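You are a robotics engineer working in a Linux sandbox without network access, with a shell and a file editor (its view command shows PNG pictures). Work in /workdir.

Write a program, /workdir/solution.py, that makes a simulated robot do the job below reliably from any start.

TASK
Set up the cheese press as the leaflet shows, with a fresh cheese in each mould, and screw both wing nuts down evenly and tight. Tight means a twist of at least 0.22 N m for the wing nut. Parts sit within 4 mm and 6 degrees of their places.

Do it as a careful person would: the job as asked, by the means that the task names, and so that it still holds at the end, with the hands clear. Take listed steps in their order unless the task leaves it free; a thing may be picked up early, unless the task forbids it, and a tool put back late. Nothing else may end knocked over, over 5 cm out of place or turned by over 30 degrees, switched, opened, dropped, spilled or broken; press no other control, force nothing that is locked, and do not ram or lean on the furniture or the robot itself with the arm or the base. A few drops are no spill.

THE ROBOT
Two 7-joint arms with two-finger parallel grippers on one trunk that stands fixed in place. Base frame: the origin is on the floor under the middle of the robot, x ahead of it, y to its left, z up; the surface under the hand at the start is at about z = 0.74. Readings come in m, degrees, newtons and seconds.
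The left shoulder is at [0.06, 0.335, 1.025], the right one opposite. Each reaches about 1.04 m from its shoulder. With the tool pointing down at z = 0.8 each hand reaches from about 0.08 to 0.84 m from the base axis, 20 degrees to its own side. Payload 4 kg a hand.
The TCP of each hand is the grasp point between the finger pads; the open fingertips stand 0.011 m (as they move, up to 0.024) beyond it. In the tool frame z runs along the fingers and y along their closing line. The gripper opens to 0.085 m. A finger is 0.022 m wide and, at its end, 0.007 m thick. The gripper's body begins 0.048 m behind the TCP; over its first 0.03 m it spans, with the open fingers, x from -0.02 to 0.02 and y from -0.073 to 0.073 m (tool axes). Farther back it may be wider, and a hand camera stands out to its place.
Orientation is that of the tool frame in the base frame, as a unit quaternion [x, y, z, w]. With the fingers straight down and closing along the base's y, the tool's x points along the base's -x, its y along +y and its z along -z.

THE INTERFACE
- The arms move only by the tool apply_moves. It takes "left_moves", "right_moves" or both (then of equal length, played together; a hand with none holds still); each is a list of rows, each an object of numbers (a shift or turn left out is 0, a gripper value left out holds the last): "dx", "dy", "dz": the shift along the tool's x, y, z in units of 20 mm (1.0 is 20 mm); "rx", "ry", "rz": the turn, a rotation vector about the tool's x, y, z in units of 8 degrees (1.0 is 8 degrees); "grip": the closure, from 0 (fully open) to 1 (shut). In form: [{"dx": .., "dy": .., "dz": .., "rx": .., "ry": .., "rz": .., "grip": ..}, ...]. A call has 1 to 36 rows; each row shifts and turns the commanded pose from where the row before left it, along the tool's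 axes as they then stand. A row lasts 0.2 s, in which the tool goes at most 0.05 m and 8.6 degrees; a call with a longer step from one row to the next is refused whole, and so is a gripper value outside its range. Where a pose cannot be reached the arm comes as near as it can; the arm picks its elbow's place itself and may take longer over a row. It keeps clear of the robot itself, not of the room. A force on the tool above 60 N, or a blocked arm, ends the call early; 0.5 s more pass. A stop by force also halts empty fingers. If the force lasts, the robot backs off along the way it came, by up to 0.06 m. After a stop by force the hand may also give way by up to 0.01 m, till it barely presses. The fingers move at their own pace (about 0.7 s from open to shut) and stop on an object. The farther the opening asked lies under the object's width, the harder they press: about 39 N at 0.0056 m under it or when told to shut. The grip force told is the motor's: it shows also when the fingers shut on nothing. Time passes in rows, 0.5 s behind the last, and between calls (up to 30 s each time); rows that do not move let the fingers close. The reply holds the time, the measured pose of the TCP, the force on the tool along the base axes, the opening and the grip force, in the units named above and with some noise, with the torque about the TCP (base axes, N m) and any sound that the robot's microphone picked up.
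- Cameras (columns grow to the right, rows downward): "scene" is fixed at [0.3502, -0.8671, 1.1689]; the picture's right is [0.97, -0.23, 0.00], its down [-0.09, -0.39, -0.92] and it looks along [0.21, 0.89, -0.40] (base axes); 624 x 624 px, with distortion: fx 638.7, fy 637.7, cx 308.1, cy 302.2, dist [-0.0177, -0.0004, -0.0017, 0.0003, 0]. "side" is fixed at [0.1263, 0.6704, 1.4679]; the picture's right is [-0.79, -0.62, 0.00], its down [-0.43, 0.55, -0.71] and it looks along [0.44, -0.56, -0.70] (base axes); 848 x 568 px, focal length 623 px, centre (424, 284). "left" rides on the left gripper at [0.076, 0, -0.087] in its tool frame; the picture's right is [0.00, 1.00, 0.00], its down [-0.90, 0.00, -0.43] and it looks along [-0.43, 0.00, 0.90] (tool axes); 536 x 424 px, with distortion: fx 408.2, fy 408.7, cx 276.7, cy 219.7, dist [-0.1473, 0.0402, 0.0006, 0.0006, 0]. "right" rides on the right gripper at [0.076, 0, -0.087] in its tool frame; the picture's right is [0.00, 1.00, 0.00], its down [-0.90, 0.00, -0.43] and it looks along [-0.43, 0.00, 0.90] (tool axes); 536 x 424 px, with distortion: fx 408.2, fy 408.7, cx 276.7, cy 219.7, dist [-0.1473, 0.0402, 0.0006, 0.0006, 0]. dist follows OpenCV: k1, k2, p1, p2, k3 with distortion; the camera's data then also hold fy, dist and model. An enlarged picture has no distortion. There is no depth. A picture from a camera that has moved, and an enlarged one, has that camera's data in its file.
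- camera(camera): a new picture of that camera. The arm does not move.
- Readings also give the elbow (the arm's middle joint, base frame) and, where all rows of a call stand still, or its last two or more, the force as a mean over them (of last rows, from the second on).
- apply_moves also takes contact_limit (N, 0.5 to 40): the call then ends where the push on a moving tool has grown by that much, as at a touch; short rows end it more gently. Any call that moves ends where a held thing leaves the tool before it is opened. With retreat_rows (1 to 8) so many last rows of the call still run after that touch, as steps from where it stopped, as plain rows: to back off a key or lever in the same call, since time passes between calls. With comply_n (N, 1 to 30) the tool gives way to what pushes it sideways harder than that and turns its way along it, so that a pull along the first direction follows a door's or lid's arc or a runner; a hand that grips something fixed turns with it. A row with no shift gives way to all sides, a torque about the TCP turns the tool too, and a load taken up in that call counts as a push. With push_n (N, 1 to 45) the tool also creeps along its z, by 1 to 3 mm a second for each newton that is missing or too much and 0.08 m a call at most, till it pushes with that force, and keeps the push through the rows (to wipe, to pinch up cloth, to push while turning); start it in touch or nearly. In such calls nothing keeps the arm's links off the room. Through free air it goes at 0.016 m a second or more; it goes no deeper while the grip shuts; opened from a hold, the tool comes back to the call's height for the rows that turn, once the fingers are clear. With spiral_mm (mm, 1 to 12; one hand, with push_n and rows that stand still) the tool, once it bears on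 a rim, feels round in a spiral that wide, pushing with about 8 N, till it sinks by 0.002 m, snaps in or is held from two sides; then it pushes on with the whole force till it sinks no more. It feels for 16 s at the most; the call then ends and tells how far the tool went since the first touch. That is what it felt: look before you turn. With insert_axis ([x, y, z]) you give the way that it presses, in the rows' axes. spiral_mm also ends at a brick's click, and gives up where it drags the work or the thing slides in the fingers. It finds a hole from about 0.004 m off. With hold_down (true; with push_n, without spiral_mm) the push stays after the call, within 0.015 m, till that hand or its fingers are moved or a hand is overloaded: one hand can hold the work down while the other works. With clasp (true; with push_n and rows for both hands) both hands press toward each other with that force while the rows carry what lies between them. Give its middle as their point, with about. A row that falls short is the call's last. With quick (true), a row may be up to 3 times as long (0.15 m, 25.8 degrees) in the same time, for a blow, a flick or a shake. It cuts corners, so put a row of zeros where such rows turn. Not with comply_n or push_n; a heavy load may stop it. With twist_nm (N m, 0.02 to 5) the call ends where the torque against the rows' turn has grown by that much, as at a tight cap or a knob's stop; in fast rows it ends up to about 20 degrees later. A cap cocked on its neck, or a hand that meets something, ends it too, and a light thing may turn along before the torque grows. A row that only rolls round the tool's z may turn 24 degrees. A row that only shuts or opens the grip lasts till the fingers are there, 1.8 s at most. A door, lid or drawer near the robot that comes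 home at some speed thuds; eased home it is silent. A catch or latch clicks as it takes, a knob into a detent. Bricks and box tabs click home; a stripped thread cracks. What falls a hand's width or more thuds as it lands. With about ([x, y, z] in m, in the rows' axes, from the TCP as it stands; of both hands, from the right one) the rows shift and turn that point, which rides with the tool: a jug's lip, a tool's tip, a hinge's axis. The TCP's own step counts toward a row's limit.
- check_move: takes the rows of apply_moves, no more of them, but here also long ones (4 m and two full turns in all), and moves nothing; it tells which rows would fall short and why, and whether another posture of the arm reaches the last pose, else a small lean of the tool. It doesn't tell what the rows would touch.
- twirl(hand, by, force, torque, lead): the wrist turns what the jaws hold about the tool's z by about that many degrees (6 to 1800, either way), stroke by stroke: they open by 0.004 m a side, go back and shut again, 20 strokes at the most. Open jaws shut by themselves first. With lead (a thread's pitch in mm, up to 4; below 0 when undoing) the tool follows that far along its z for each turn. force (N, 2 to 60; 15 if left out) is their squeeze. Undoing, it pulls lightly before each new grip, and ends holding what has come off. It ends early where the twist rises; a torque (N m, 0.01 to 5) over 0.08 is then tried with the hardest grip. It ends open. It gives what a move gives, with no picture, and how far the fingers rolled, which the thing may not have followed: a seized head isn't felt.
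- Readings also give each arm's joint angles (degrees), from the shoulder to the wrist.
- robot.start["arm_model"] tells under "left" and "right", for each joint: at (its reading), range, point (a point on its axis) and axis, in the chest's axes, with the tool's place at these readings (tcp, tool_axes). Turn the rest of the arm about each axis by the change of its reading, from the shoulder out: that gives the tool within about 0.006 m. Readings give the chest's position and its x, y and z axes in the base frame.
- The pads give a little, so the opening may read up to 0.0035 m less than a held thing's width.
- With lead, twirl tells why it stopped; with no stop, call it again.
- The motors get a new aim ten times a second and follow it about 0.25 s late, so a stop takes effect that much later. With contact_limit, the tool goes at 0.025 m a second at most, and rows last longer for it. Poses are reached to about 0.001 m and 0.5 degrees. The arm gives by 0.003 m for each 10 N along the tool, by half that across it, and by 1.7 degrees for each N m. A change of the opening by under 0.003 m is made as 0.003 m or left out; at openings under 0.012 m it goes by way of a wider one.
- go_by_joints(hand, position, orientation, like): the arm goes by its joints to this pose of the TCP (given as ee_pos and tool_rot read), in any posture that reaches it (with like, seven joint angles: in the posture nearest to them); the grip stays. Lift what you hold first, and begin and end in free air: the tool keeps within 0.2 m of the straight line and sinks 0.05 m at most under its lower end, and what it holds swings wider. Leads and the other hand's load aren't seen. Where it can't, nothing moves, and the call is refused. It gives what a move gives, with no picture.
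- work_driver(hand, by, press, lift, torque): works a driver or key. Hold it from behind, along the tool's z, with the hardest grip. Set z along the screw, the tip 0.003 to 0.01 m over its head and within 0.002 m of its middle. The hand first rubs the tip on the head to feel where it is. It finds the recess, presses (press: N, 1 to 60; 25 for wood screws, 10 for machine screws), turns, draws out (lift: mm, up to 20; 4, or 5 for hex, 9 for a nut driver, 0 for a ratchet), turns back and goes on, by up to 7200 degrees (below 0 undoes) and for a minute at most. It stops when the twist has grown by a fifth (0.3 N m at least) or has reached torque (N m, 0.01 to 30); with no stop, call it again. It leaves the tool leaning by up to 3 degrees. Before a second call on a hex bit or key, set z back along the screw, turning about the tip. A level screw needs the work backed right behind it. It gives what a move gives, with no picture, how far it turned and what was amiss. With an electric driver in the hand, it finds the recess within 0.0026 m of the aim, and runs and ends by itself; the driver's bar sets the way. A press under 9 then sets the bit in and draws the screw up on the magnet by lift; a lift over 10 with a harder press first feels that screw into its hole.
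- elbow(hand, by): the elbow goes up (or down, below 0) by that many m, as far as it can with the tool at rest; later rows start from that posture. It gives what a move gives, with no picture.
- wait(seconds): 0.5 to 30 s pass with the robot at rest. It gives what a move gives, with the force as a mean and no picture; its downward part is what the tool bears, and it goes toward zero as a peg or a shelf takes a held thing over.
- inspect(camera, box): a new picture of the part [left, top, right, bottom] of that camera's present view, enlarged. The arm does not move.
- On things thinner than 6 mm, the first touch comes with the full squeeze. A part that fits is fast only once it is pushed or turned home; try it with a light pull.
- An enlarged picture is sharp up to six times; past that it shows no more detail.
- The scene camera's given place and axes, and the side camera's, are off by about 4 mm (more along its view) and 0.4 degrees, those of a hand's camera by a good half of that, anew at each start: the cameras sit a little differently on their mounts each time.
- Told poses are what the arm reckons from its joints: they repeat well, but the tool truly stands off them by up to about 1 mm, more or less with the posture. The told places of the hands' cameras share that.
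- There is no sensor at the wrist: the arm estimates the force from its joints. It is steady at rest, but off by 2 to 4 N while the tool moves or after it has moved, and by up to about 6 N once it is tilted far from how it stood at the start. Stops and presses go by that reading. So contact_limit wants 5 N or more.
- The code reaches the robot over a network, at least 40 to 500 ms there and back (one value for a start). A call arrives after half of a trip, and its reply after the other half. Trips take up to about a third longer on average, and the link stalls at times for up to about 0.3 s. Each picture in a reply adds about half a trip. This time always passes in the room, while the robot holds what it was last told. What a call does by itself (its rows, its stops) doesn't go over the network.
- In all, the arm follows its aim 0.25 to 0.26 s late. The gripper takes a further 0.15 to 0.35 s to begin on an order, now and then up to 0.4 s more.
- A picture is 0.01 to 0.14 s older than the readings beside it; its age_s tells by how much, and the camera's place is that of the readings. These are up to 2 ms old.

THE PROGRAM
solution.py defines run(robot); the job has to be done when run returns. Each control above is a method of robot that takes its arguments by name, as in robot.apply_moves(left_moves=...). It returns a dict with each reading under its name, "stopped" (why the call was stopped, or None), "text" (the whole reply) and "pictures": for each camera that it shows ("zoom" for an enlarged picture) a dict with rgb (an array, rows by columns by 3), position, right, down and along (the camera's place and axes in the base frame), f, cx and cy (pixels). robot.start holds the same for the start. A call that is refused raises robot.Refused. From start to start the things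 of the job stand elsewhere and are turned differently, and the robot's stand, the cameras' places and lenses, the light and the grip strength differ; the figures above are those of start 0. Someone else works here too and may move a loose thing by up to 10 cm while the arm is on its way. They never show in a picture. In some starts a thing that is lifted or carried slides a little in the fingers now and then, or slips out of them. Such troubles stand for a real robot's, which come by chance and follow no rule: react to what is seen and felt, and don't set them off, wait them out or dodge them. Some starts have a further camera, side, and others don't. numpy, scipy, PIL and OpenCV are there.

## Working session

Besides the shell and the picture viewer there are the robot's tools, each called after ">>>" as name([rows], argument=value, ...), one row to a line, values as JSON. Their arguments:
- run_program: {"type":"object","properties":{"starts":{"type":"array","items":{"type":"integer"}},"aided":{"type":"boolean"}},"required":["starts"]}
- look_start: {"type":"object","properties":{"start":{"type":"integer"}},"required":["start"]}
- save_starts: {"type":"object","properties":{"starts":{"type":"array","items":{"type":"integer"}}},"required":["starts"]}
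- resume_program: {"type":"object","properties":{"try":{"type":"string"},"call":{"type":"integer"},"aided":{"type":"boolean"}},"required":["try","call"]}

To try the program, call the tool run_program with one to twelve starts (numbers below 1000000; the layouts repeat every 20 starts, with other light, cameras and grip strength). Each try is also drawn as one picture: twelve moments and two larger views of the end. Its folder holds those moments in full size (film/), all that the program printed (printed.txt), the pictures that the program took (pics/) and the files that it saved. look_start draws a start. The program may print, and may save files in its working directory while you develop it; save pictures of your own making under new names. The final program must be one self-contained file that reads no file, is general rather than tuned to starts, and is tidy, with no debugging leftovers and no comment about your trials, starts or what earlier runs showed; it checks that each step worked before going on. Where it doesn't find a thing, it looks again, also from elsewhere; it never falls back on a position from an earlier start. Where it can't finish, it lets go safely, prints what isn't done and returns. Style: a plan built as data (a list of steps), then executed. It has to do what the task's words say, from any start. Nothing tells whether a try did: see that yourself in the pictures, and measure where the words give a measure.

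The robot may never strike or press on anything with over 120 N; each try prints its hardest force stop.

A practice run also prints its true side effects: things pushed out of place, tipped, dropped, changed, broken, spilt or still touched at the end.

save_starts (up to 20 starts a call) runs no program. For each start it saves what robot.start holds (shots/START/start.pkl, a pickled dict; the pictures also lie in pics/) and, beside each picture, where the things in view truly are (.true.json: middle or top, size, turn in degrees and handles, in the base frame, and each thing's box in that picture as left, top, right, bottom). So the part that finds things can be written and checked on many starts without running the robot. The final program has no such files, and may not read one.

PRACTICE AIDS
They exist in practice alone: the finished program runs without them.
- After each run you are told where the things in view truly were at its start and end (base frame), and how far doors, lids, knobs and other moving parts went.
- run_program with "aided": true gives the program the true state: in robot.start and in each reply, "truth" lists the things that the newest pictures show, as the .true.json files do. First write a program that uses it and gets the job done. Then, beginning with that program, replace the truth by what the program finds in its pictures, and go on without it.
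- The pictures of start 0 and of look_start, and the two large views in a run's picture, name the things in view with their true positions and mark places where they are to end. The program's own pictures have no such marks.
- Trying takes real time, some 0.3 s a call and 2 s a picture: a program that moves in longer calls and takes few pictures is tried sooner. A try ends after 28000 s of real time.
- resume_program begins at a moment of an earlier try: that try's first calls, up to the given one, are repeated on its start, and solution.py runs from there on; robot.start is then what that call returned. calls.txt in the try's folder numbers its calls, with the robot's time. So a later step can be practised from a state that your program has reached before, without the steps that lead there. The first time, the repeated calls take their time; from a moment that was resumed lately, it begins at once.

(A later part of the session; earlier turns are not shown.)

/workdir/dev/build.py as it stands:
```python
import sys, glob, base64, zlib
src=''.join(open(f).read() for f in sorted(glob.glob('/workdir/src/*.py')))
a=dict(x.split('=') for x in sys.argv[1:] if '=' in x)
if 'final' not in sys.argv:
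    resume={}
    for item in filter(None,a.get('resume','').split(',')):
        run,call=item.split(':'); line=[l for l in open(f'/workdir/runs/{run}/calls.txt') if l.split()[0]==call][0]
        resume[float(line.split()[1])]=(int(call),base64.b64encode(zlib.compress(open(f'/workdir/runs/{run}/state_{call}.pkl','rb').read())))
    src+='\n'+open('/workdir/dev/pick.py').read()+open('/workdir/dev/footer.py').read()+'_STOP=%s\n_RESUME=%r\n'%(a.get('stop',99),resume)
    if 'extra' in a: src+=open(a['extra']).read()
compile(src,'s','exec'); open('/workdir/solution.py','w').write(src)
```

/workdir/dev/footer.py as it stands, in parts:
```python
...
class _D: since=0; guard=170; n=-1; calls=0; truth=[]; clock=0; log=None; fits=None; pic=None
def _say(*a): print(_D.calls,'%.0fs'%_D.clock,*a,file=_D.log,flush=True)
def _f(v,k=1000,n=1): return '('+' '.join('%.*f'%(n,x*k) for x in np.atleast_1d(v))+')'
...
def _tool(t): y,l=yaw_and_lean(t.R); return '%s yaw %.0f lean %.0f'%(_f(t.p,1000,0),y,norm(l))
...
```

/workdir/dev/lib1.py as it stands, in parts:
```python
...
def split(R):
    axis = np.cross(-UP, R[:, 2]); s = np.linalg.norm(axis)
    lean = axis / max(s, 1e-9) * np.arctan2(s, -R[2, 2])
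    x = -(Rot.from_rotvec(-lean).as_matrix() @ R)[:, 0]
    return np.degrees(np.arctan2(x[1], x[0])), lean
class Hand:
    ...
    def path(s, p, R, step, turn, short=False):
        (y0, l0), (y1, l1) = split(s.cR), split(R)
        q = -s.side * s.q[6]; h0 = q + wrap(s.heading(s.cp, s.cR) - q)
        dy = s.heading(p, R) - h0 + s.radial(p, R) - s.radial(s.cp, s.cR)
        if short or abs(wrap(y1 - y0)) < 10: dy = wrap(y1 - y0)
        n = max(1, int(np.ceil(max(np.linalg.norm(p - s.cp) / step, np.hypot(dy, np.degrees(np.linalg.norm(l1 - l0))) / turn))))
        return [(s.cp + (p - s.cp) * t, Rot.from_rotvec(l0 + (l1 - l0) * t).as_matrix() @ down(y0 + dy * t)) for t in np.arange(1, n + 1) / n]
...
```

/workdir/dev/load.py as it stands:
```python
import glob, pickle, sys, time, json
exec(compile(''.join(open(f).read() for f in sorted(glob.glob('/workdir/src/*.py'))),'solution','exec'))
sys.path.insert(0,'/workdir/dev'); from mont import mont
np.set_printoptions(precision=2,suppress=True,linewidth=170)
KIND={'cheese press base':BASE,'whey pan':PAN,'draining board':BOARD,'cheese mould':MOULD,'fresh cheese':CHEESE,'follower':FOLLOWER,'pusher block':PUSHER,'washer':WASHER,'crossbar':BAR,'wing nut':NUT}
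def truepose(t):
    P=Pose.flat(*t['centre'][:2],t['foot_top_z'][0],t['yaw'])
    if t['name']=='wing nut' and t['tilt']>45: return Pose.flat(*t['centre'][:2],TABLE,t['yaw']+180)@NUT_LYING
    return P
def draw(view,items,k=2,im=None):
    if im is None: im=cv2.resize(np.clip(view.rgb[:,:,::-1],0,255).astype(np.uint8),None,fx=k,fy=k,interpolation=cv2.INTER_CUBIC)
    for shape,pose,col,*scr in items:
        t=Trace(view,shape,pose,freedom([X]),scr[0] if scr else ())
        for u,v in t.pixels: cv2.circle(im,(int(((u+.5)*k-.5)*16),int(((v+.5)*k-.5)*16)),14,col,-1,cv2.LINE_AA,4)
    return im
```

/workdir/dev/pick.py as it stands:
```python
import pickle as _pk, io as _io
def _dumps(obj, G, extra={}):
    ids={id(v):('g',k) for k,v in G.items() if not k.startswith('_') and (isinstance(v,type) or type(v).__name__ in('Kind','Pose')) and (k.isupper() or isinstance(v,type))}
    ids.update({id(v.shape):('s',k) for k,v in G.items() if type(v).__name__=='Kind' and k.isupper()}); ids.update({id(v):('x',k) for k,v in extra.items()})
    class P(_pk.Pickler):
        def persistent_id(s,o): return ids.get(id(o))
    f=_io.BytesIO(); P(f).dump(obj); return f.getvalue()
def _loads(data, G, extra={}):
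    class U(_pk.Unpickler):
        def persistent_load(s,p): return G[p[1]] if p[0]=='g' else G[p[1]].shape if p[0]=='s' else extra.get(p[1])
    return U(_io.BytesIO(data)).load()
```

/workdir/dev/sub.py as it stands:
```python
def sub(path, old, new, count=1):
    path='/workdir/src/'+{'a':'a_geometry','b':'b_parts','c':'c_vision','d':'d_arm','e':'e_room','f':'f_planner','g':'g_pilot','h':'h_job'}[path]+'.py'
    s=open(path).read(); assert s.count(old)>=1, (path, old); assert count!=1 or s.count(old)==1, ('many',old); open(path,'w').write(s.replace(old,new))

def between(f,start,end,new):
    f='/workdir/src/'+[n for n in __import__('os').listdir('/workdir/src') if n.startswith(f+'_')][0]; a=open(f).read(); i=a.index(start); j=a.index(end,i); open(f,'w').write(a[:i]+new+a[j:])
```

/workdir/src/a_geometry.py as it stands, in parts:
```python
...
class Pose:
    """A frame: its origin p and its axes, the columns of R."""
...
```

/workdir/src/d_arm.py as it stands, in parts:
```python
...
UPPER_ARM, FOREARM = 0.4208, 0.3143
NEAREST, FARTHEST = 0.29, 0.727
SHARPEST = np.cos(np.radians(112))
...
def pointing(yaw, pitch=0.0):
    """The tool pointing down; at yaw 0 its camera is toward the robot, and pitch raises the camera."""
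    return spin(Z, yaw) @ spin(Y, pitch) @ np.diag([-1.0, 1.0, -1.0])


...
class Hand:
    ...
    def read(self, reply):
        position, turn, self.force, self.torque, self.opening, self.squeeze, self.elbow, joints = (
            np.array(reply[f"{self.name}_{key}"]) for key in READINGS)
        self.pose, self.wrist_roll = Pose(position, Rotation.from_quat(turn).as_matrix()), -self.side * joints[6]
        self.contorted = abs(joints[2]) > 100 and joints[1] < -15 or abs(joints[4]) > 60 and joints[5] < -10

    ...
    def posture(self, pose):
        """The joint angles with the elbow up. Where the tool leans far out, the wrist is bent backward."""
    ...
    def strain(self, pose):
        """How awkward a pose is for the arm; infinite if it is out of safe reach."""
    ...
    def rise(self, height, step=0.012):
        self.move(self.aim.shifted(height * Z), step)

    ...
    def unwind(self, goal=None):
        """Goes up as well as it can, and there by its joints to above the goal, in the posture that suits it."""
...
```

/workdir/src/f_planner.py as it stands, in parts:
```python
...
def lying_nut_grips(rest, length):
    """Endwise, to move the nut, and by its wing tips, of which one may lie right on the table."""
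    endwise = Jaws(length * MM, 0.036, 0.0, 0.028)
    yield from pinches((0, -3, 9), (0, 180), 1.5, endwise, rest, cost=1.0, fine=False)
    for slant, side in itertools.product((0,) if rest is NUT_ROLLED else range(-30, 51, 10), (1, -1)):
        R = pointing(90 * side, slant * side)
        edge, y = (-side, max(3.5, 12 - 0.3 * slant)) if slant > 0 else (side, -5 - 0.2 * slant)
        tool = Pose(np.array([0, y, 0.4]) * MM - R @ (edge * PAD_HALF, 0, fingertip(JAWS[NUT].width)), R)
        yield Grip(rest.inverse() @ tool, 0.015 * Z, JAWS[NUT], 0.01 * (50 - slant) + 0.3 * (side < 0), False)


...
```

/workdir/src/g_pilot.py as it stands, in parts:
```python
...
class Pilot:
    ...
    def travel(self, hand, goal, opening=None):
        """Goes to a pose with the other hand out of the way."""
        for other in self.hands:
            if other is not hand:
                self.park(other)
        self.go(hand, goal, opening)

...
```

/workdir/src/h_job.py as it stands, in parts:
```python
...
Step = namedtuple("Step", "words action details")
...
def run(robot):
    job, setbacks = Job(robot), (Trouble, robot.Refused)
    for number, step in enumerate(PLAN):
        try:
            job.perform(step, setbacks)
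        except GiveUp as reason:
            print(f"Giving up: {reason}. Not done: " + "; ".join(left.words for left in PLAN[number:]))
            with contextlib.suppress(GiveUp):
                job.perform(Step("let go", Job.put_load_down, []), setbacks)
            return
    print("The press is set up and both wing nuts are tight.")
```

```bash
cd /workdir; cat > dev/ng.py <<'E'
import glob,re,sys,collections
T=collections.defaultdict(lambda:collections.Counter())
for f in sorted(sum((glob.glob('runs/%s_start*/log.txt'%p) for p in sys.argv[1:]),[])):
    L=open(f).read().split('\n')
    for i,l in enumerate(L):
        if 'pick wing nut' in l and l.endswith('table'):
            a,b=re.findall(r'lean (\d+)',l); felt=None; roll=None; res=None; loc=None
            for j in range(i+1,min(i+14,len(L))):
                m=L[j]
                if 'pick wing' in m: break
                if ('locate' in m or 'examine' in m) and loc is None: loc=m
                if 'feel off' in m and not felt: felt=m
                if ' held 0' in m: res='held '+m.split()[3][:5]; break
                if 'TROUBLE' in m: res=m.split('TROUBLE')[1][:30]; break
            if not felt or not res: continue
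            rot=[float(x) for x in re.findall(r'\(([^)]*)\)',loc)[1].split()]; roll=(rot[0]**2+rot[1]**2)**.5
            key=(int(a),int(b),'rolled' if roll>7 else 'flat','awry' if 'examine' in loc else '')
            T[key][res if not res.startswith('held') else 'ok'+('' if float(res[5:])>.04 else ' endwise')]+=1
            if not res.startswith('held'): print(f.split('/')[1],l[:110],'|',loc[loc.index('err'):],'|',felt[felt.index('off'):][:22],res)
for k in sorted(T): print(k,dict(T[k]))
E
python dev/ng.py 030 033 034 035 038
```

```text
030_start1 301 612s  pick wing nut right cost 13.7 (383 -5 764) yaw -91 lean 20 -> (355 -46 770) yaw -90 lean 42 table | err(-0.9 0.1 0.0) dyaw 0.5 tilt 90.0/90 | off (0.1 0.2 -0.7) rot  Missing the wing nut is not w
030_start1 314 643s  pick wing nut right cost 13.7 (376 16 764) yaw -136 lean 20 -> (355 -46 770) yaw -90 lean 42 table | err(-1.1 0.1 -0.0) dyaw 0.1 tilt 90.0/90 | off (-0.0 -0.2 -0.7) r  Missing the wing nut is not w
030_start1 330 688s  pick wing nut left cost 14.1 (386 49 763) yaw 15 lean 10 -> (380 -46 767) yaw 90 lean 52 table | err(1.3 -1.3 -0.0) dyaw -0.5 tilt 90.1/90 | off (0.8 -0.2 -0.7) ro  Missing the wing nut is not w
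030_start10 309 648s  pick wing nut right cost 13.7 (281 -8 764) yaw -60 lean 20 -> (305 -46 770) yaw -90 lean 42 table | err(-0.3 -0.1 0.0) dyaw 0.1 tilt 89.9/90 | off (-0.1 0.1 -0.3) ro  Missing the wing nut is not w
030_start10 322 681s  pick wing nut right cost 13.8 (279 18 763) yaw 155 lean 10 -> (282 -4 767) yaw -60 lean 52 table | err(0.8 1.3 -0.0) dyaw -0.0 tilt 90.0/90 | off (-0.8 -0.2 -1.0) r  Missing the wing nut is not w
030_start11 284 605s  pick wing nut right cost 13.7 (335 -47 763) yaw -118 lean 10 -> (332 -4 767) yaw -60 lean 52 table | err(-0.0 1.1 -0.0) dyaw -0.3 tilt 90.1/90 | off (0.0 -0.5 0.1) rot  Trouble the fingers shut to 3
030_start11 349 771s  pick wing nut right cost 13.8 (352 42 764) yaw -90 lean 20 -> (355 -46 770) yaw -90 lean 42 table | err(-0.7 0.3 -0.0) dyaw -0.2 tilt 90.0/90 | off (-0.6 -0.6 0.1) ro  Trouble the fingers shut to 3
030_start11 359 800s  pick wing nut left cost 14.0 (342 52 763) yaw 88 lean 10 -> (355 -46 767) yaw 90 lean 52 table | err(-0.8 -0.9 -0.0) dyaw -0.1 tilt 90.0/90 | off (0.3 0.0 0.2) rot   Trouble the fingers shut to 3
030_start11 374 842s  pick wing nut right cost 14.8 (336 52 764) yaw -90 lean 20 -> (355 -46 770) yaw -90 lean 42 table | err(-0.3 0.6 -0.0) dyaw -0.5 tilt 90.0/90 | off (-0.6 0.3 -0.1) ro  Trouble the fingers shut to 3
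030_start11 382 864s  pick wing nut left cost 15.0 (336 54 763) yaw 90 lean 10 -> (355 -46 767) yaw 90 lean 52 table | err(-0.6 -0.6 0.0) dyaw -0.1 tilt 89.9/90 | off (0.1 1.0 -1.0) rot  Trouble the fingers shut to 3
030_start2 316 712s  pick wing nut left cost 13.8 (311 -45 764) yaw 59 lean 20 -> (305 46 770) yaw 90 lean 42 table | err(-0.5 -0.6 -0.0) dyaw 0.0 tilt 90.1/90 | off (-0.2 -0.3 -0.5) r  Missing the wing nut is not w
030_start2 329 748s  pick wing nut left cost 13.8 (289 -53 764) yaw 103 lean 20 -> (305 46 770) yaw 90 lean 42 table | err(0.3 -0.5 0.0) dyaw -0.7 tilt 89.9/90 | off (-0.3 0.2 -1.0) ro  Missing the wing nut is not w
030_start4 303 624s  pick wing nut right cost 13.7 (398 -1 764) yaw -150 lean 20 -> (380 -46 770) yaw -90 lean 42 table | err(0.6 0.5 -0.0) dyaw -0.7 tilt 90.1/90 | off (-0.6 -0.7 -1.3) r  Missing the wing nut is not w
030_start4 317 663s  pick wing nut left cost 13.6 (424 -1 763) yaw 62 lean 10 -> (405 4 767) yaw 90 lean 52 table | err(-0.2 -0.1 0.0) dyaw -0.7 tilt 89.9/90 | off (-0.5 1.2 -0.8) ro  Missing the wing nut is not w
030_start4 330 696s  pick wing nut right cost 13.7 (402 47 763) yaw -67 lean 10 -> (405 -4 767) yaw -90 lean 52 table | err(-0.4 0.1 -0.0) dyaw -0.5 tilt 90.0/90 | off (0.5 -0.7 -1.1) ro  Missing the wing nut is not w
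030_start7 319 618s  pick wing nut right cost 13.7 (478 -4 764) yaw -151 lean 20 -> (480 -46 770) yaw -90 lean 42 table | err(-2.7 0.5 0.0) dyaw 0.1 tilt 90.0/90 | off (-0.2 -0.4 0.4) ro  Missing the wing nut is not w
030_start7 334 657s  pick wing nut left cost 13.7 (493 12 764) yaw 165 lean 20 -> (459 50 770) yaw 180 lean 42 table | err(0.6 1.5 0.0) dyaw -0.1 tilt 89.9/90 | off (0.0 -0.3 -0.1) ro  Missing the wing nut is not w
033_start11 56 148s  pick wing nut right cost 21.3 (537 -321 762) yaw -102 lean 0 -> (650 -3 762) yaw -150 lean 0 table | err(-0.6 1.0 0.0) dyaw 0.4 tilt 90.0/90 | off (0.6 -0.2 -0.8) ro  Slipped the wing nut slipped 
033_start14 28 48s  pick wing nut right cost 12.0 (451 -302 764) yaw -108 lean 20 -> (455 -293 764) yaw -90 lean 42 table | err(-1.4 -1.6 -0.0) dyaw 0.7 tilt 90.0/90 | off (0.1 0.0 0.2) rot   Missing the wing nut is not w
035_start50 310 665s  pick wing nut right cost 13.2 (391 -326 762) yaw -29 lean 0 -> (282 -3 766) yaw -60 lean 62 table | err(-0.2 0.4 -0.0) dyaw 1.0 tilt 90.0/90 | off (0.4 -0.4 0.5) rot  Slipped the wing nut slipped 
038_start45 287 658s  pick wing nut left cost 11.9 (353 -5 762) yaw 60 lean 0 -> (405 3 766) yaw 90 lean 62 table | err(-0.4 -0.4 0.0) dyaw -0.6 tilt 89.9/90 | off (-0.0 0.1 -1.3) ro  Slipped the wing nut slipped 
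038_start60 271 568s  pick wing nut right cost 11.8 (718 -355 762) yaw 154 lean 0 -> (430 -3 766) yaw -90 lean 62 table | err(-0.3 1.0 -0.0) dyaw -0.2 tilt 90.0/90 | off (0.3 -0.4 -0.8) ro  Missing the wing nut is not w
038_start60 298 646s  pick wing nut right cost 11.8 (435 -47 762) yaw -150 lean 0 -> (430 -3 766) yaw -90 lean 62 table | err(-0.4 0.1 0.0) dyaw 0.2 tilt 90.0/90 | off (-0.2 -0.2 0.3) ro  Missing the wing nut is not w
038_start73 248 499s  pick wing nut right cost 11.4 (699 -265 764) yaw -123 lean 30 -> (433 -45 766) yaw -120 lean 32 tabl | err(0.8 -0.1 0.0) dyaw -0.4 tilt 90.0/90 | off (-0.5 -1.0 -0.6) r  Missing the wing nut is not w
(0, 0, 'flat', '') {'ok': 4, ' Slipped the wing nut slipped ': 1}
(0, 0, 'rolled', '') {'ok': 1}
(0, 29, 'flat', '') {'ok': 7}
(0, 62, 'flat', '') {'ok': 14, ' Slipped the wing nut slipped ': 1, ' Missing the wing nut is not w': 1}
(0, 62, 'rolled', '') {'ok': 13, ' Slipped the wing nut slipped ': 1, ' Missing the wing nut is not w': 1}
(6, 10, 'flat', 'awry') {'ok endwise': 3}
(7, 10, 'flat', 'awry') {'ok endwise': 2}
(10, 10, 'flat', '') {'ok': 3}
(10, 20, 'flat', '') {'ok': 2}
(10, 52, 'flat', '') {'ok': 2}
(10, 52, 'rolled', '') {' Missing the wing nut is not w': 4, ' Trouble the fingers shut to 3': 3}
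(13, 0, 'flat', 'awry') {'ok endwise': 1}
(20, 9, 'flat', 'awry') {'ok': 1}
(20, 10, 'flat', '') {'ok': 1}
(20, 20, 'flat', '') {'ok': 3}
(20, 42, 'flat', '') {'ok': 10, ' Missing the wing nut is not w': 1}
(20, 42, 'rolled', '') {' Missing the wing nut is not w': 8, ' Trouble the fingers shut to 3': 2}
(20, 49, 'flat', '') {'ok': 1}
(30, 32, 'flat', '') {'ok': 7, ' Missing the wing nut is not w': 1}
(40, 22, 'flat', '') {'ok': 20}
(50, 40, 'flat', '') {'ok': 17}
(50, 41, 'rolled', '') {'ok': 6}
```

```bash
cd /workdir; cat dev/x4.py; cat dev/x5.py; cat dev/s1.py; cat dev/p3.py
```

```text
PLAN[1:]=fittings(NUT, BOTH, ROD_END, x=0, z=-3.4, entry=4, swing=120, guides=[ROD_END])
_wrap(Hand,'grasp',None,lambda s,r,j:_say('   grasp',r,s.opening,s.force,[(t['tilt'],t['foot_top_z']) for t in _D.truth if t['name']=='wing nut' and norm(t['centre']-s.pose.p)<.04]))
_D.guard=36
# offline whereabouts on saved cases
exec(open('/workdir/dev/load.py').read()); exec(open('/workdir/dev/pick.py').read())
def case(f):
    room,thing,vs,a,T=_loads(open(f,'rb').read(),globals()); return room,thing,[View(*v) for v in vs],a,T
if __name__=='__main__':
  for f in sys.argv[1:]:
    room,thing,views,a,T=case(f); t0=time.process_time(); finds=room.whereabouts(views,thing,*a); out=[]
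    for x in finds:
        c=x.pose(thing.kind.shape.middle)
        if len(out)<3 and all(norm(c-o[0])>.01 or abs(x.pose.tilt-o[1].pose.tilt)>20 for o in out): out.append((c,x))
    def q(x): return fit(views,thing.kind.shape,x.pose,anyhow(thing.kind,x.pose,.001,1),room.screens())
    print(f[5:-4],len(views),thing.kind.name[:8],*['t%d'%t['tilt'] for t in T],*['| %.2f q%.2f s%.1f e%.0f t%d%s'%(x.merit,q(x).quality,q(x).seen,1000*min([norm(c-t['centre']) for t in T],default=-.001),x.pose.tilt,'a'*x.awry) for c,x in out],'%.0fs'%(time.process_time()-t0),flush=True)
exec(open('/workdir/dev/fits.py').read())
job,seat=_loads(open(sys.argv[1],'rb').read(),globals())
room=job.room; thing=[t for t in room.loose(seat.kind) if t.pose][0]; print(thing.pose.p,thing.pose.tilt,bearing(thing.pose.R[:,2]),thing.rest.tilt,thing.awry,[k for k,v in globals().items() if v is thing.rest],room.sides)
print('near',[(t.kind.name,(t.pose.p*1000).round(0).tolist()) for t in room.known([thing]) if norm(t.pose.p-thing.pose.p)<.16])
pl=job.planner(thing)
for g in GRIPS[thing.kind,thing.rest][:40]:
    h=job.hands[1]; t=thing.pose@g.tool
    print('w %.0f'%(g.jaws.width*1000),'lean',yaw_and_lean(t.R)[1].round(0),'reach %.3f %.3f'%(norm(h.arm(t)),norm(h.arm(t.shifted(.035*Z)))),'arm',h.arm(t).round(2),'head %.0f'%h.heading(t),'strain %.1f'%h.strain(t),'gap',((pl.obstacles.gaps(t,hand_boxes(g.jaws.opening))-BOX_MARGINS).min()*1000).round(1),'pick %.1f'%pl.best_pick(h,g,thing.pose,thing.rest)[0])
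t=time.time(); c=pl.next_carry(job.goal_of(seat)); print(c and (c.cost,c.goal.pose.p,c.goal.pose.tilt),time.time()-t)
```

```bash
cd /workdir; (python dev/s1.py runs/038_start64/stray_245.pkl runs/038_start64/stray_249.pkl 2>&1 | tail -3) ; ls runs/038_start45/choose*; python dev/p3.py runs/038_start45/choose_345.pkl 2>&1 | cut -c1-170 | tail -30
```

```text
038_start64/stray_245 3 crossbar t0 | 0.65 q0.63 s2.3 e2 t0 | 0.49 q0.51 s1.8 e49 t96a 42s
038_start64/stray_249 2 crossbar t0 | 0.62 q0.82 s1.0 e2 t0 | 0.33 q0.49 s0.6 e56 t94a | 0.30 q0.47 s0.6 e84 t93a 16s
runs/038_start45/choose_276.pkl
runs/038_start45/choose_287.pkl
runs/038_start45/choose_306.pkl
runs/038_start45/choose_317.pkl
runs/038_start45/choose_328.pkl
runs/038_start45/choose_345.pkl
w 48 lean [ 11. -22.   0.] reach 0.188 0.195 arm [ 0.13 -0.13  0.02] head 32 strain inf gap -6.7 pick inf
w 48 lean [  2. -51.   0.] reach 0.106 0.088 arm [-0.   -0.08 -0.07] head -106 strain inf gap -9.2 pick inf
w 48 lean [ 13. -12.   0.] reach 0.237 0.244 arm [ 0.18 -0.15  0.03] head 26 strain inf gap -6.6 pick inf
w 48 lean [  5. -42.   0.] reach 0.111 0.107 arm [ 0.04 -0.1  -0.03] head -127 strain inf gap -7.3 pick inf
w 48 lean [15. -2.  0.] reach 0.282 0.288 arm [ 0.23 -0.16  0.04] head 23 strain inf gap -6.7 pick inf
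w 48 lean [  8. -32.   0.] reach 0.144 0.148 arm [ 0.08 -0.12 -0.  ] head -140 strain inf gap -7.0 pick inf
w 48 lean [17.  8.  0.] reach 0.333 0.338 arm [ 0.29 -0.17  0.03] head 21 strain 0.3 gap -6.7 pick inf
w 48 lean [ 11. -22.   0.] reach 0.188 0.195 arm [ 0.13 -0.13  0.02] head -148 strain inf gap -6.7 pick inf
w 48 lean [ 13. -12.   0.] reach 0.237 0.244 arm [ 0.18 -0.15  0.03] head -154 strain inf gap -6.6 pick inf
w 48 lean [19. 18.  0.] reach 0.382 0.385 arm [ 0.34 -0.17  0.02] head 19 strain 0.0 gap -6.8 pick inf
w 48 lean [20. 28.  0.] reach 0.429 0.430 arm [ 0.39 -0.18 -0.  ] head 18 strain 0.0 gap -7.1 pick inf
w 48 lean [15. -2.  0.] reach 0.282 0.288 arm [ 0.23 -0.16  0.04] head -157 strain inf gap -6.7 pick inf
w 48 lean [17.  8.  0.] reach 0.333 0.338 arm [ 0.29 -0.17  0.03] head -159 strain inf gap -6.7 pick inf
w 16 lean [15. -2.  0.] reach 0.291 0.298 arm [ 0.24 -0.16  0.04] head -67 strain inf gap -0.4 pick inf
w 16 lean [15. -2.  0.] reach 0.291 0.298 arm [ 0.24 -0.16  0.04] head 113 strain inf gap -0.4 pick inf
w 48 lean [19. 18.  0.] reach 0.382 0.385 arm [ 0.34 -0.17  0.02] head -161 strain inf gap -6.8 pick inf
w 48 lean [20. 28.  0.] reach 0.429 0.430 arm [ 0.39 -0.18 -0.  ] head -162 strain inf gap -7.1 pick inf
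w 16 lean [ 6. -0.  0.] reach 0.277 0.285 arm [ 0.25 -0.1   0.05] head -78 strain inf gap 3.1 pick inf
w 16 lean [25. -4.  0.] reach 0.314 0.318 arm [ 0.23 -0.21  0.02] head 122 strain 0.9 gap -28.4 pick inf
w 16 lean [25. -4.  0.] reach 0.314 0.318 arm [ 0.23 -0.21  0.02] head -58 strain 0.5 gap -28.4 pick inf
w 16 lean [ 6. -0.  0.] reach 0.277 0.285 arm [ 0.25 -0.1   0.05] head 102 strain inf gap 3.1 pick inf
w 16 lean [-4.  1.  0.] reach 0.271 0.280 arm [ 0.26 -0.05  0.05] head -90 strain inf gap 5.0 pick inf
w 16 lean [35. -6.  0.] reach 0.342 0.343 arm [ 0.22 -0.26 -0.01] head 129 strain 0.7 gap -79.4 pick inf
w 16 lean [35. -6.  0.] reach 0.342 0.343 arm [ 0.22 -0.26 -0.01] head -51 strain 0.2 gap -79.4 pick inf
w 16 lean [-14.   3.   0.] reach 0.276 0.284 arm [0.27 0.01 0.05] head -102 strain inf gap 4.8 pick inf
w 16 lean [-4.  1.  0.] reach 0.271 0.280 arm [ 0.26 -0.05  0.05] head 90 strain inf gap 5.0 pick inf
w 16 lean [45. -8.  0.] reach 0.374 0.372 arm [ 0.21 -0.31 -0.04] head 134 strain 0.6 gap -123.3 pick inf
w 16 lean [45. -8.  0.] reach 0.374 0.372 arm [ 0.21 -0.31 -0.04] head -46 strain 0.0 gap -123.3 pick inf
w 16 lean [-14.   3.   0.] reach 0.276 0.284 arm [0.27 0.01 0.05] head 78 strain inf gap 4.8 pick inf
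None 19.779006242752075
```

```bash
cd /workdir; cat > /tmp/ed4.py <<'E'
import sys; sys.path.insert(0,'/workdir/dev')
from sub import *
sub('f','''0.01 * (50 - slant) + 0.3 * (side < 0), False)''','''0.7 * (slant < 40) + 0.01 * (50 - slant) + 0.3 * (side < 0), False)''')
sub('d','NEAREST, FARTHEST = 0.29, 0.727','NEAREST, FARTHEST = 0.26, 0.727')
E
python /tmp/ed4.py
cat > dev/x7.py <<'E'
def _exp(job):
    job.room.sides=(-.6,.6); P=job.pilot; _D.guard=400
    for hand in job.hands: hand.rise(1.12-hand.aim.p[2],.03)
    for hand in job.hands:
        s=hand.side
        def show(w): _say(w,hand.name,_tool(hand.pose),'off',_f(hand.pose.p-hand.aim.p),'elbow',_f(hand.elbow,1000,0),np.round(_D.reply[hand.name+'_joint angles']).tolist(),'want',hand.posture(hand.pose).round().tolist(),'strain %.1f'%hand.strain(hand.pose))
        poses=[(.42,.2,180,0),(.33,.335,180,0),(.33,.335,90,0),(.33,.335,40,0),(.33,.335,-40,0),(.31,.407,-60,0),(.30,.22,150,0),(.28,.1,150,0),(.36,.335,180,20),(.38,.3,180,40),
               (.43,0,90,62),(.42,.2,180,0),(.33,-.097,90,62),(.355,0,90,22),(.38,0,90,32),(.6,.2,180,0),(.28,0,60,62),(.45,.05,120,62),(.5,.1,180,0)] if s<0 or 1 else []
        for x,y,yaw,pitch in poses:
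            goal=Pose((x,y*s,.86 if pitch>21 else .83),pointing(yaw*s,pitch)); c=_D.calls
            if hand.strain(goal)==np.inf: _say('skip',x,y,yaw,pitch); continue
            try: P.travel(hand,goal); show('%d calls'%(_D.calls-c))
            except (Trouble,hand.robot.Refused) as e: _say('TROUBLE',x,y,yaw,pitch,e); hand.unwind()
PLAN=[Step('x',_exp,[])]
E
python dev/build.py extra=dev/x7.py
```

```text
(no output)
```

>>> run_program(starts=[73,60], aided=true)

```text
start 73: the program ran to its end; ended at 310 s after 64 calls; force stops 0; side effects: none; picture: runs/040_start73/film.png
truly, at the start (base frame, m): cheese press base middle [0.615, 0.049, 0.819], turned -90.0 degrees; whey pan middle [0.447, 0.128, 0.75], turned -88.0 degrees; draining board middle [0.447, -0.106, 0.758], turned -96.0 degrees; cheese mould middle [0.736, 0.399, 0.765], turned -167.0 degrees; fresh cheese middle [0.544, 0.279, 0.762], turned 57.0 degrees; follower middle [0.655, 0.289, 0.755], turned 101.0 degrees; pusher block middle [0.452, -0.409, 0.755], turned 58.0 degrees; washer middle [0.57, -0.188, 0.759], turned -75.0 degrees; cheese mould middle [0.465, 0.371, 0.765], turned 175.0 degrees; fresh cheese middle [0.761, 0.192, 0.762], turned -80.0 degrees; follower middle [0.571, 0.425, 0.755], turned 126.0 degrees; pusher block middle [0.671, -0.139, 0.755], turned 56.0 degrees; washer middle [0.583, -0.236, 0.759], turned -75.0 degrees; crossbar middle [0.753, -0.042, 0.75], turned -91.0 degrees; wing nut middle [0.493, -0.314, 0.749], turned -98.0 degrees; wing nut middle [0.7, -0.261, 0.749], turned -33.0 degrees
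truly, at the end (base frame, m): cheese press base middle [0.618, 0.051, 0.819], turned -91.0 degrees; whey pan middle [0.447, 0.128, 0.75], turned -88.0 degrees; draining board middle [0.447, -0.106, 0.758], turned -96.0 degrees; cheese mould middle [0.736, 0.399, 0.765], turned -167.0 degrees; fresh cheese middle [0.544, 0.279, 0.762], turned 57.0 degrees; follower middle [0.655, 0.289, 0.755], turned 101.0 degrees; pusher block middle [0.452, -0.409, 0.755], turned 58.0 degrees; washer middle [0.57, -0.188, 0.759], turned -75.0 degrees; cheese mould middle [0.465, 0.371, 0.765], turned 175.0 degrees; fresh cheese middle [0.761, 0.192, 0.762], turned -80.0 degrees; follower middle [0.571, 0.425, 0.755], turned 126.0 degrees; pusher block middle [0.671, -0.139, 0.755], turned 56.0 degrees; washer middle [0.583, -0.236, 0.759], turned -75.0 degrees; crossbar middle [0.753, -0.042, 0.75], turned -91.0 degrees; wing nut middle [0.493, -0.314, 0.749], turned -98.0 degrees; wing nut middle [0.7, -0.261, 0.749], turned -33.0 degrees
The press is set up and both wing nuts are tight.

start 60: the program ran to its end; ended at 311 s after 64 calls; force stops 0; side effects: none; picture: runs/040_start60/film.png
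truly, at the start (base frame, m): cheese press base middle [0.609, 0.029, 0.819], turned -89.0 degrees; whey pan middle [0.471, 0.118, 0.75], turned -93.0 degrees; draining board middle [0.448, -0.094, 0.758], turned -96.0 degrees; cheese mould middle [0.457, 0.278, 0.765], turned -74.0 degrees; fresh cheese middle [0.504, 0.411, 0.762], turned -9.0 degrees; follower middle [0.749, 0.202, 0.755], turned -89.0 degrees; pusher block middle [0.7, -0.249, 0.755], turned 70.0 degrees; washer middle [0.609, -0.221, 0.759], turned -87.0 degrees; cheese mould middle [0.598, 0.394, 0.765], turned -21.0 degrees; fresh cheese middle [0.583, 0.232, 0.762], turned -120.0 degrees; follower middle [0.429, 0.428, 0.755], turned 78.0 degrees; pusher block middle [0.534, -0.27, 0.755], turned -80.0 degrees; washer middle [0.611, -0.271, 0.759], turned -87.0 degrees; crossbar middle [0.751, -0.016, 0.75], turned 90.0 degrees; wing nut middle [0.715, -0.353, 0.749], turned 65.0 degrees; wing nut middle [0.536, -0.405, 0.749], turned 165.0 degrees
truly, at the end (base frame, m): cheese press base middle [0.614, 0.031, 0.819], turned -91.0 degrees; whey pan middle [0.471, 0.118, 0.75], turned -93.0 degrees; draining board middle [0.436, -0.175, 0.758], turned -95.0 degrees; cheese mould middle [0.457, 0.278, 0.765], turned -74.0 degrees; fresh cheese middle [0.504, 0.411, 0.762], turned -9.0 degrees; follower middle [0.749, 0.202, 0.755], turned -89.0 degrees; pusher block middle [0.7, -0.249, 0.755], turned 70.0 degrees; washer middle [0.609, -0.221, 0.759], turned -87.0 degrees; cheese mould middle [0.598, 0.394, 0.765], turned -21.0 degrees; fresh cheese middle [0.583, 0.232, 0.762], turned -120.0 degrees; follower middle [0.429, 0.428, 0.755], turned 78.0 degrees; pusher block middle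 [0.534, -0.27, 0.755], turned -80.0 degrees; washer middle [0.611, -0.271, 0.759], turned -87.0 degrees; crossbar middle [0.751, -0.016, 0.75], turned 90.0 degrees; wing nut middle [0.715, -0.353, 0.749], turned 65.0 degrees; wing nut middle [0.536, -0.405, 0.749], turned 165.0 degrees
The press is set up and both wing nuts are tight.
```

```bash
cd /workdir; cut -c1-215 runs/040_start73/log.txt; echo; grep -v " calls " runs/040_start60/log.txt | cut -c1-200
```

```text
5 20s 3 calls left (420 200 830) yaw -180 lean 0 off (-0.1 0.0 0.4) elbow (262 300 1393) [10.0, 29.0, -14.0, 116.0, 12.0, 36.0, -31.0] want [21.0, 28.0, 0.0, 116.0, 0.0, 36.0, -21.0] strain 0.0
6 22s 1 calls left (330 335 830) yaw -180 lean 0 off (-0.2 -0.2 0.4) elbow (194 365 1422) [-12.0, 19.0, -14.0, 136.0, 11.0, 26.0, -11.0] want [0.0, 19.0, 0.0, 136.0, 1.0, 25.0, -1.0] strain 0.7
7 26s 1 calls left (330 335 831) yaw 90 lean 0 off (-0.2 0.2 0.6) elbow (197 428 1410) [-33.0, 24.0, -40.0, 135.0, 33.0, 30.0, 56.0] want [0.0, 18.0, 0.0, 136.0, 0.0, 25.0, 89.0] strain 0.8
8 29s 1 calls left (329 335 830) yaw 40 lean 0 off (-0.5 0.0 0.1) elbow (205 474 1393) [-42.0, 30.0, -54.0, 134.0, 44.0, 36.0, 94.0] want [-0.0, 19.0, 0.0, 136.0, -0.0, 26.0, 140.0] strain 1.4
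10 38s 2 calls left (330 335 830) yaw -40 lean 0 off (-0.1 0.3 0.1) elbow (197 291 1421) [18.0, 19.0, 25.0, 137.0, -18.0, 27.0, -118.0] want [-0.0, 19.0, 0.0, 136.0, -0.0, 25.0, -139.0] strain 1.4
11 40s 1 calls left (310 406 830) yaw -60 lean 0 off (-0.2 -0.4 0.1) elbow (195 337 1423) [-1.0, 18.0, 20.0, 138.0, -14.0, 26.0, -88.0] want [-16.0, 18.0, 0.0, 137.0, 0.0, 25.0, -105.0] strain 1.0
12 46s 1 calls left (300 220 830) yaw 150 lean 0 off (0.1 -0.2 -0.2) elbow (202 320 1421) [6.0, 20.0, -22.0, 136.0, 18.0, 26.0, -14.0] want [26.0, 18.0, 0.0, 136.0, 0.0, 25.0, 4.0] strain 0.7
13 48s 1 calls left (280 100 830) yaw 150 lean 0 off (-0.2 0.1 -0.1) elbow (213 248 1408) [30.0, 25.0, -21.0, 127.0, 17.0, 31.0, -34.0] want [47.0, 23.0, 0.0, 127.0, 0.0, 30.0, -18.0] strain 0.2
13 48s skip 0.36 0.335 180 20
13 48s skip 0.38 0.3 180 40
16 67s 3 calls left (428 -0 860) yaw 90 lean 62 off (-1.0 -0.1 0.1) elbow (340 142 1276) [35.0, 53.0, 38.0, 122.0, 82.0, -89.0, -17.0] want [9.0, 47.0, 0.0, 121.0, 87.0, -61.0, -14.0] strain 0.1
19 84s 3 calls left (418 200 830) yaw 180 lean 0 off (-0.8 0.0 0.3) elbow (254 282 1395) [15.0, 28.0, -6.0, 116.0, 5.0, 36.0, -24.0] want [21.0, 28.0, 0.0, 116.0, -0.0, 36.0, -20.0] strain 0.0
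22 101s 3 calls left (330 -98 860) yaw 90 lean 62 off (-0.1 -0.3 -0.0) elbow (278 108 1308) [47.0, 47.0, 23.0, 133.0, 63.0, -76.0, -10.0] want [31.0, 46.0, 0.0, 132.0, 60.0, -61.0, -2.0] strain 0.7
25 119s 3 calls left (356 -1 862) yaw 90 lean 22 off (0.3 -0.5 0.9) elbow (254 282 1395) [16.0, 29.0, -27.0, 118.0, -13.0, 22.0, 63.0] want [37.0, 26.0, 0.0, 118.0, -41.0, 28.0, 88.0] strain 0.0
26 121s 1 calls left (380 -0 861) yaw 90 lean 32 off (0.0 -0.2 0.6) elbow (303 346 1368) [-2.0, 36.0, -41.0, 120.0, -17.0, 15.0, 76.0] want [28.0, 29.0, 0.0, 120.0, -65.0, 31.0, 119.0] strain 0.0
27 125s 1 calls left (600 199 831) yaw 180 lean 1 off (-0.1 -1.0 0.8) elbow (340 223 1320) [22.0, 45.0, 15.0, 81.0, -13.0, 55.0, -3.0] want [14.0, 45.0, 0.0, 80.0, -0.0, 54.0, -14.0] strain 0.0
30 144s 3 calls left (279 -1 860) yaw 60 lean 62 off (-0.5 -0.5 0.1) elbow (338 184 1305) [29.0, 48.0, 20.0, 123.0, 106.0, -79.0, -7.0] want [15.0, 47.0, 0.0, 122.0, 110.0, -65.0, -12.0] strain 0.2
30 144s skip 0.45 0.05 120 62
33 161s 3 calls left (500 100 829) yaw 180 lean 0 off (-0.1 0.3 -0.3) elbow (306 227 1351) [24.0, 39.0, -6.0, 93.0, 5.0, 48.0, -32.0] want [28.0, 39.0, 0.0, 93.0, 0.0, 48.0, -28.0] strain 0.0
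35 169s 2 calls right (420 -200 830) yaw 180 lean 0 off (0.2 -0.1 0.0) elbow (273 -325 1388) [3.0, 31.0, -23.0, 116.0, 20.0, 37.0, -39.0] want [21.0, 28.0, 0.0, 116.0, 1.0, 36.0, -21.0] strain 0.0
36 171s 1 calls right (330 -335 830) yaw 180 lean 0 off (0.2 -0.3 0.2) elbow (196 -395 1418) [-23.0, 21.0, -27.0, 135.0, 21.0, 28.0, -21.0] want [-0.0, 19.0, 0.0, 136.0, -0.0, 26.0, 0.0] strain 0.7
37 175s 1 calls right (330 -335 830) yaw -90 lean 0 off (0.2 0.0 0.2) elbow (204 -466 1396) [-41.0, 29.0, -52.0, 134.0, 42.0, 35.0, 46.0] want [-0.0, 19.0, 0.0, 136.0, -0.0, 26.0, 90.0] strain 0.8
39 180s 2 calls right (330 -336 830) yaw -40 lean 0 off (0.0 -0.4 -0.4) elbow (197 -399 1417) [-24.0, 22.0, -29.0, 135.0, 23.0, 28.0, 117.0] want [-0.0, 19.0, 0.0, 136.0, -0.0, 25.0, 140.0] strain 1.4
41 189s 2 calls right (330 -336 830) yaw 40 lean 0 off (-0.2 -0.4 0.2) elbow (204 -228 1407) [38.0, 24.0, 51.0, 137.0, -36.0, 32.0, -98.0] want [-0.0, 19.0, 0.0, 136.0, 0.0, 26.0, -140.0] strain 1.4
42 191s 1 calls right (309 -407 830) yaw 60 lean 0 off (-0.6 0.0 -0.2) elbow (214 -290 1415) [17.0, 22.0, 44.0, 138.0, -32.0, 30.0, -67.0] want [-16.0, 18.0, 0.0, 138.0, -0.0, 25.0, -104.0] strain 1.0
43 197s 1 calls right (300 -220 830) yaw -150 lean 0 off (0.0 0.3 -0.2) elbow (183 -279 1424) [25.0, 18.0, 1.0, 136.0, -0.0, 25.0, 6.0] want [26.0, 19.0, 0.0, 136.0, -0.0, 26.0, 5.0] strain 0.7
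44 199s 1 calls right (280 -99 830) yaw -150 lean 0 off (-0.2 0.5 0.1) elbow (173 -213 1413) [48.0, 23.0, 3.0, 128.0, -2.0, 30.0, -14.0] want [47.0, 23.0, 0.0, 127.0, -0.0, 30.0, -17.0] strain 0.2
44 199s skip 0.36 0.335 180 20
44 199s skip 0.38 0.3 180 40
47 216s 3 calls right (429 -0 858) yaw -90 lean 62 off (-0.5 -0.2 -0.8) elbow (351 -196 1298) [26.0, 49.0, 24.0, 122.0, 84.0, -78.0, -15.0] want [9.0, 47.0, 0.0, 121.0, 87.0, -61.0, -13.0] strain 0.1
50 234s 3 calls right (418 -200 830) yaw 180 lean 0 off (-1.0 0.0 -0.1) elbow (255 -281 1394) [16.0, 29.0, -6.0, 116.0, 4.0, 36.0, -24.0] want [21.0, 29.0, 0.0, 116.0, -0.0, 36.0, -21.0] strain 0.0
53 250s 3 calls right (330 97 860) yaw -90 lean 62 off (0.1 0.0 0.2) elbow (278 -107 1308) [47.0, 47.0, 24.0, 133.0, 64.0, -76.0, -11.0] want [30.0, 46.0, 0.0, 132.0, 61.0, -61.0, -3.0] strain 0.7
56 266s 3 calls right (355 0 859) yaw -90 lean 22 off (0.1 0.1 -0.5) elbow (253 -278 1395) [17.0, 29.0, -26.0, 118.0, -13.0, 22.0, 63.0] want [37.0, 26.0, 0.0, 118.0, -40.0, 28.0, 88.0] strain 0.0
57 267s 1 calls right (381 -0 860) yaw -90 lean 32 off (0.5 -0.2 0.0) elbow (304 -345 1367) [-2.0, 36.0, -41.0, 120.0, -18.0, 16.0, 76.0] want [28.0, 29.0, 0.0, 120.0, -64.0, 31.0, 118.0] strain 0.0
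58 271s 1 calls right (600 -201 830) yaw -180 lean 0 off (0.3 -0.5 0.0) elbow (343 -225 1318) [21.0, 46.0, 14.0, 80.0, -12.0, 56.0, -4.0] want [14.0, 45.0, 0.0, 80.0, 0.0, 55.0, -14.0] strain 0.0
61 292s 3 calls right (280 -1 861) yaw -60 lean 62 off (0.0 -0.7 0.4) elbow (337 -186 1307) [28.0, 48.0, 20.0, 123.0, 106.0, -79.0, -8.0] want [15.0, 47.0, 0.0, 122.0, 110.0, -65.0, -13.0] strain 0.2
61 292s skip 0.45 0.05 120 62
64 310s 3 calls right (501 -99 831) yaw 180 lean 0 off (0.3 0.6 0.5) elbow (305 -227 1351) [24.0, 39.0, -6.0, 93.0, 5.0, 48.0, -31.0] want [28.0, 39.0, 0.0, 93.0, -0.0, 48.0, -28.0] strain 0.0
64 310s DONE 0 x cpu 2

13 48s skip 0.36 0.335 180 20
13 48s skip 0.38 0.3 180 40
30 142s skip 0.45 0.05 120 62
44 199s skip 0.36 0.335 180 20
44 199s skip 0.38 0.3 180 40
61 293s skip 0.45 0.05 120 62
64 311s DONE 0 x cpu 2
```

```bash
cd /workdir; grep -h "draining board" runs/038_start60/log.txt | grep "pick\|TROUBLE\|stray" | cut -c1-150; cat > /tmp/ed5.py <<'E'
import sys; sys.path.insert(0,'/workdir/dev')
from sub import *
sub('h','''(Trouble, robot.Refused)
    for number''','''(Trouble, robot.Refused, ValueError, cv2.error)
    for number''')
E
python /tmp/ed5.py; timeout 550 python dev/p1.py 1 7 11 16 2>&1 | cut -c1-260 | tail -70
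```

```text
46 116s  pick draining board right cost 0.1 (446 -95 781) yaw -156 lean 0 -> (607 28 811) yaw -149 lean 0 fine
54 137s TROUBLE Slipped the draining board slipped out of the fingers
62 148s  stray 3 draining board truly (448 -68 758) tilt 0 | 0.76 e3 t0 | 0.33 e92 t0 | 0.32 e92 t0 cpu 18
66 176s  stray 2 draining board truly (448 -68 758) tilt 0 | 0.56 e1 t0 | 0.27 e91 t2a | 0.27 e62 t0 cpu 4
66 176s  pick draining board right cost 0.1 (447 -68 781) yaw -141 lean 0 -> (607 28 811) yaw -149 lean 0 fine
1 7s panL:0.5^131(38) boaR:0.3^129(22) mouL:0.1^42(18) mouL:0.8/10^71(23) cheL:1.0/10^12(19) cheL:1.1/10^13(18) folL:0.0^13(15) folL:0.0^13(16) pusL:0.0^5(11) pusR:0.2^6(15) croR:1.1^22(33) wasR:0.5^7(15) wasL:0.8^9(22) nutR~:2.8^14(28) nutR:0.2^4(12) nutR~:3.
7 5s panL:0.3^140(23) boaL:0.2^17(13) mouL:0.4/10^34(20) mouL:0.9/10^72(24) cheL:0.7/10^13(15) cheL:0.3^8(17) folL:0.5/10^15(18) folL:0.0^13(16) pusR:0.9/10^7(16) pusL:1.0/10^4(15) croR~:1.3/7^130(20) croL:1.2^14(32) wasR:0.9/10^5(11) wasL:1.2/10^5(15) nutR~:1
11 8s panL:0.6^140(22) boaL:0.1^128(22) mouL:0.4^31(17) mouL:1.1/10^72(24) cheL:0.3^11(16) cheL:0.3^11(16) folL:0.0^14(20) folL:0.0^13(13) pusR:0.1^7(13) pusL:0.4^6(16) croR:1.6/20^13(21) wasR:0.5^7(12) wasL:0.9^10(20) nutR~:2.9^19(35) nutR:0.1^4(12) nutR~:1.9
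16 7s panL:0.3^138(22) boaR:0.0^18(12) mouL:0.6^112(26) mouL:0.9^38(17) cheL:0.4^9(16) cheL:1.0/10^22(21) folL:0.1^15(15) folL:0.0^13(18) pusR:0.0^7(14) pusR:0.1^4(19) croR:0.8^15(17) wasR:0.5^7(13) wasR:0.8^2(19) nutR~:1.0/50^134(24) nutR:0.1^3(14) nutR~:2.1^
```

```bash
cd /workdir
cp -r src src_041; python dev/build.py
```

```text
(no output)
```

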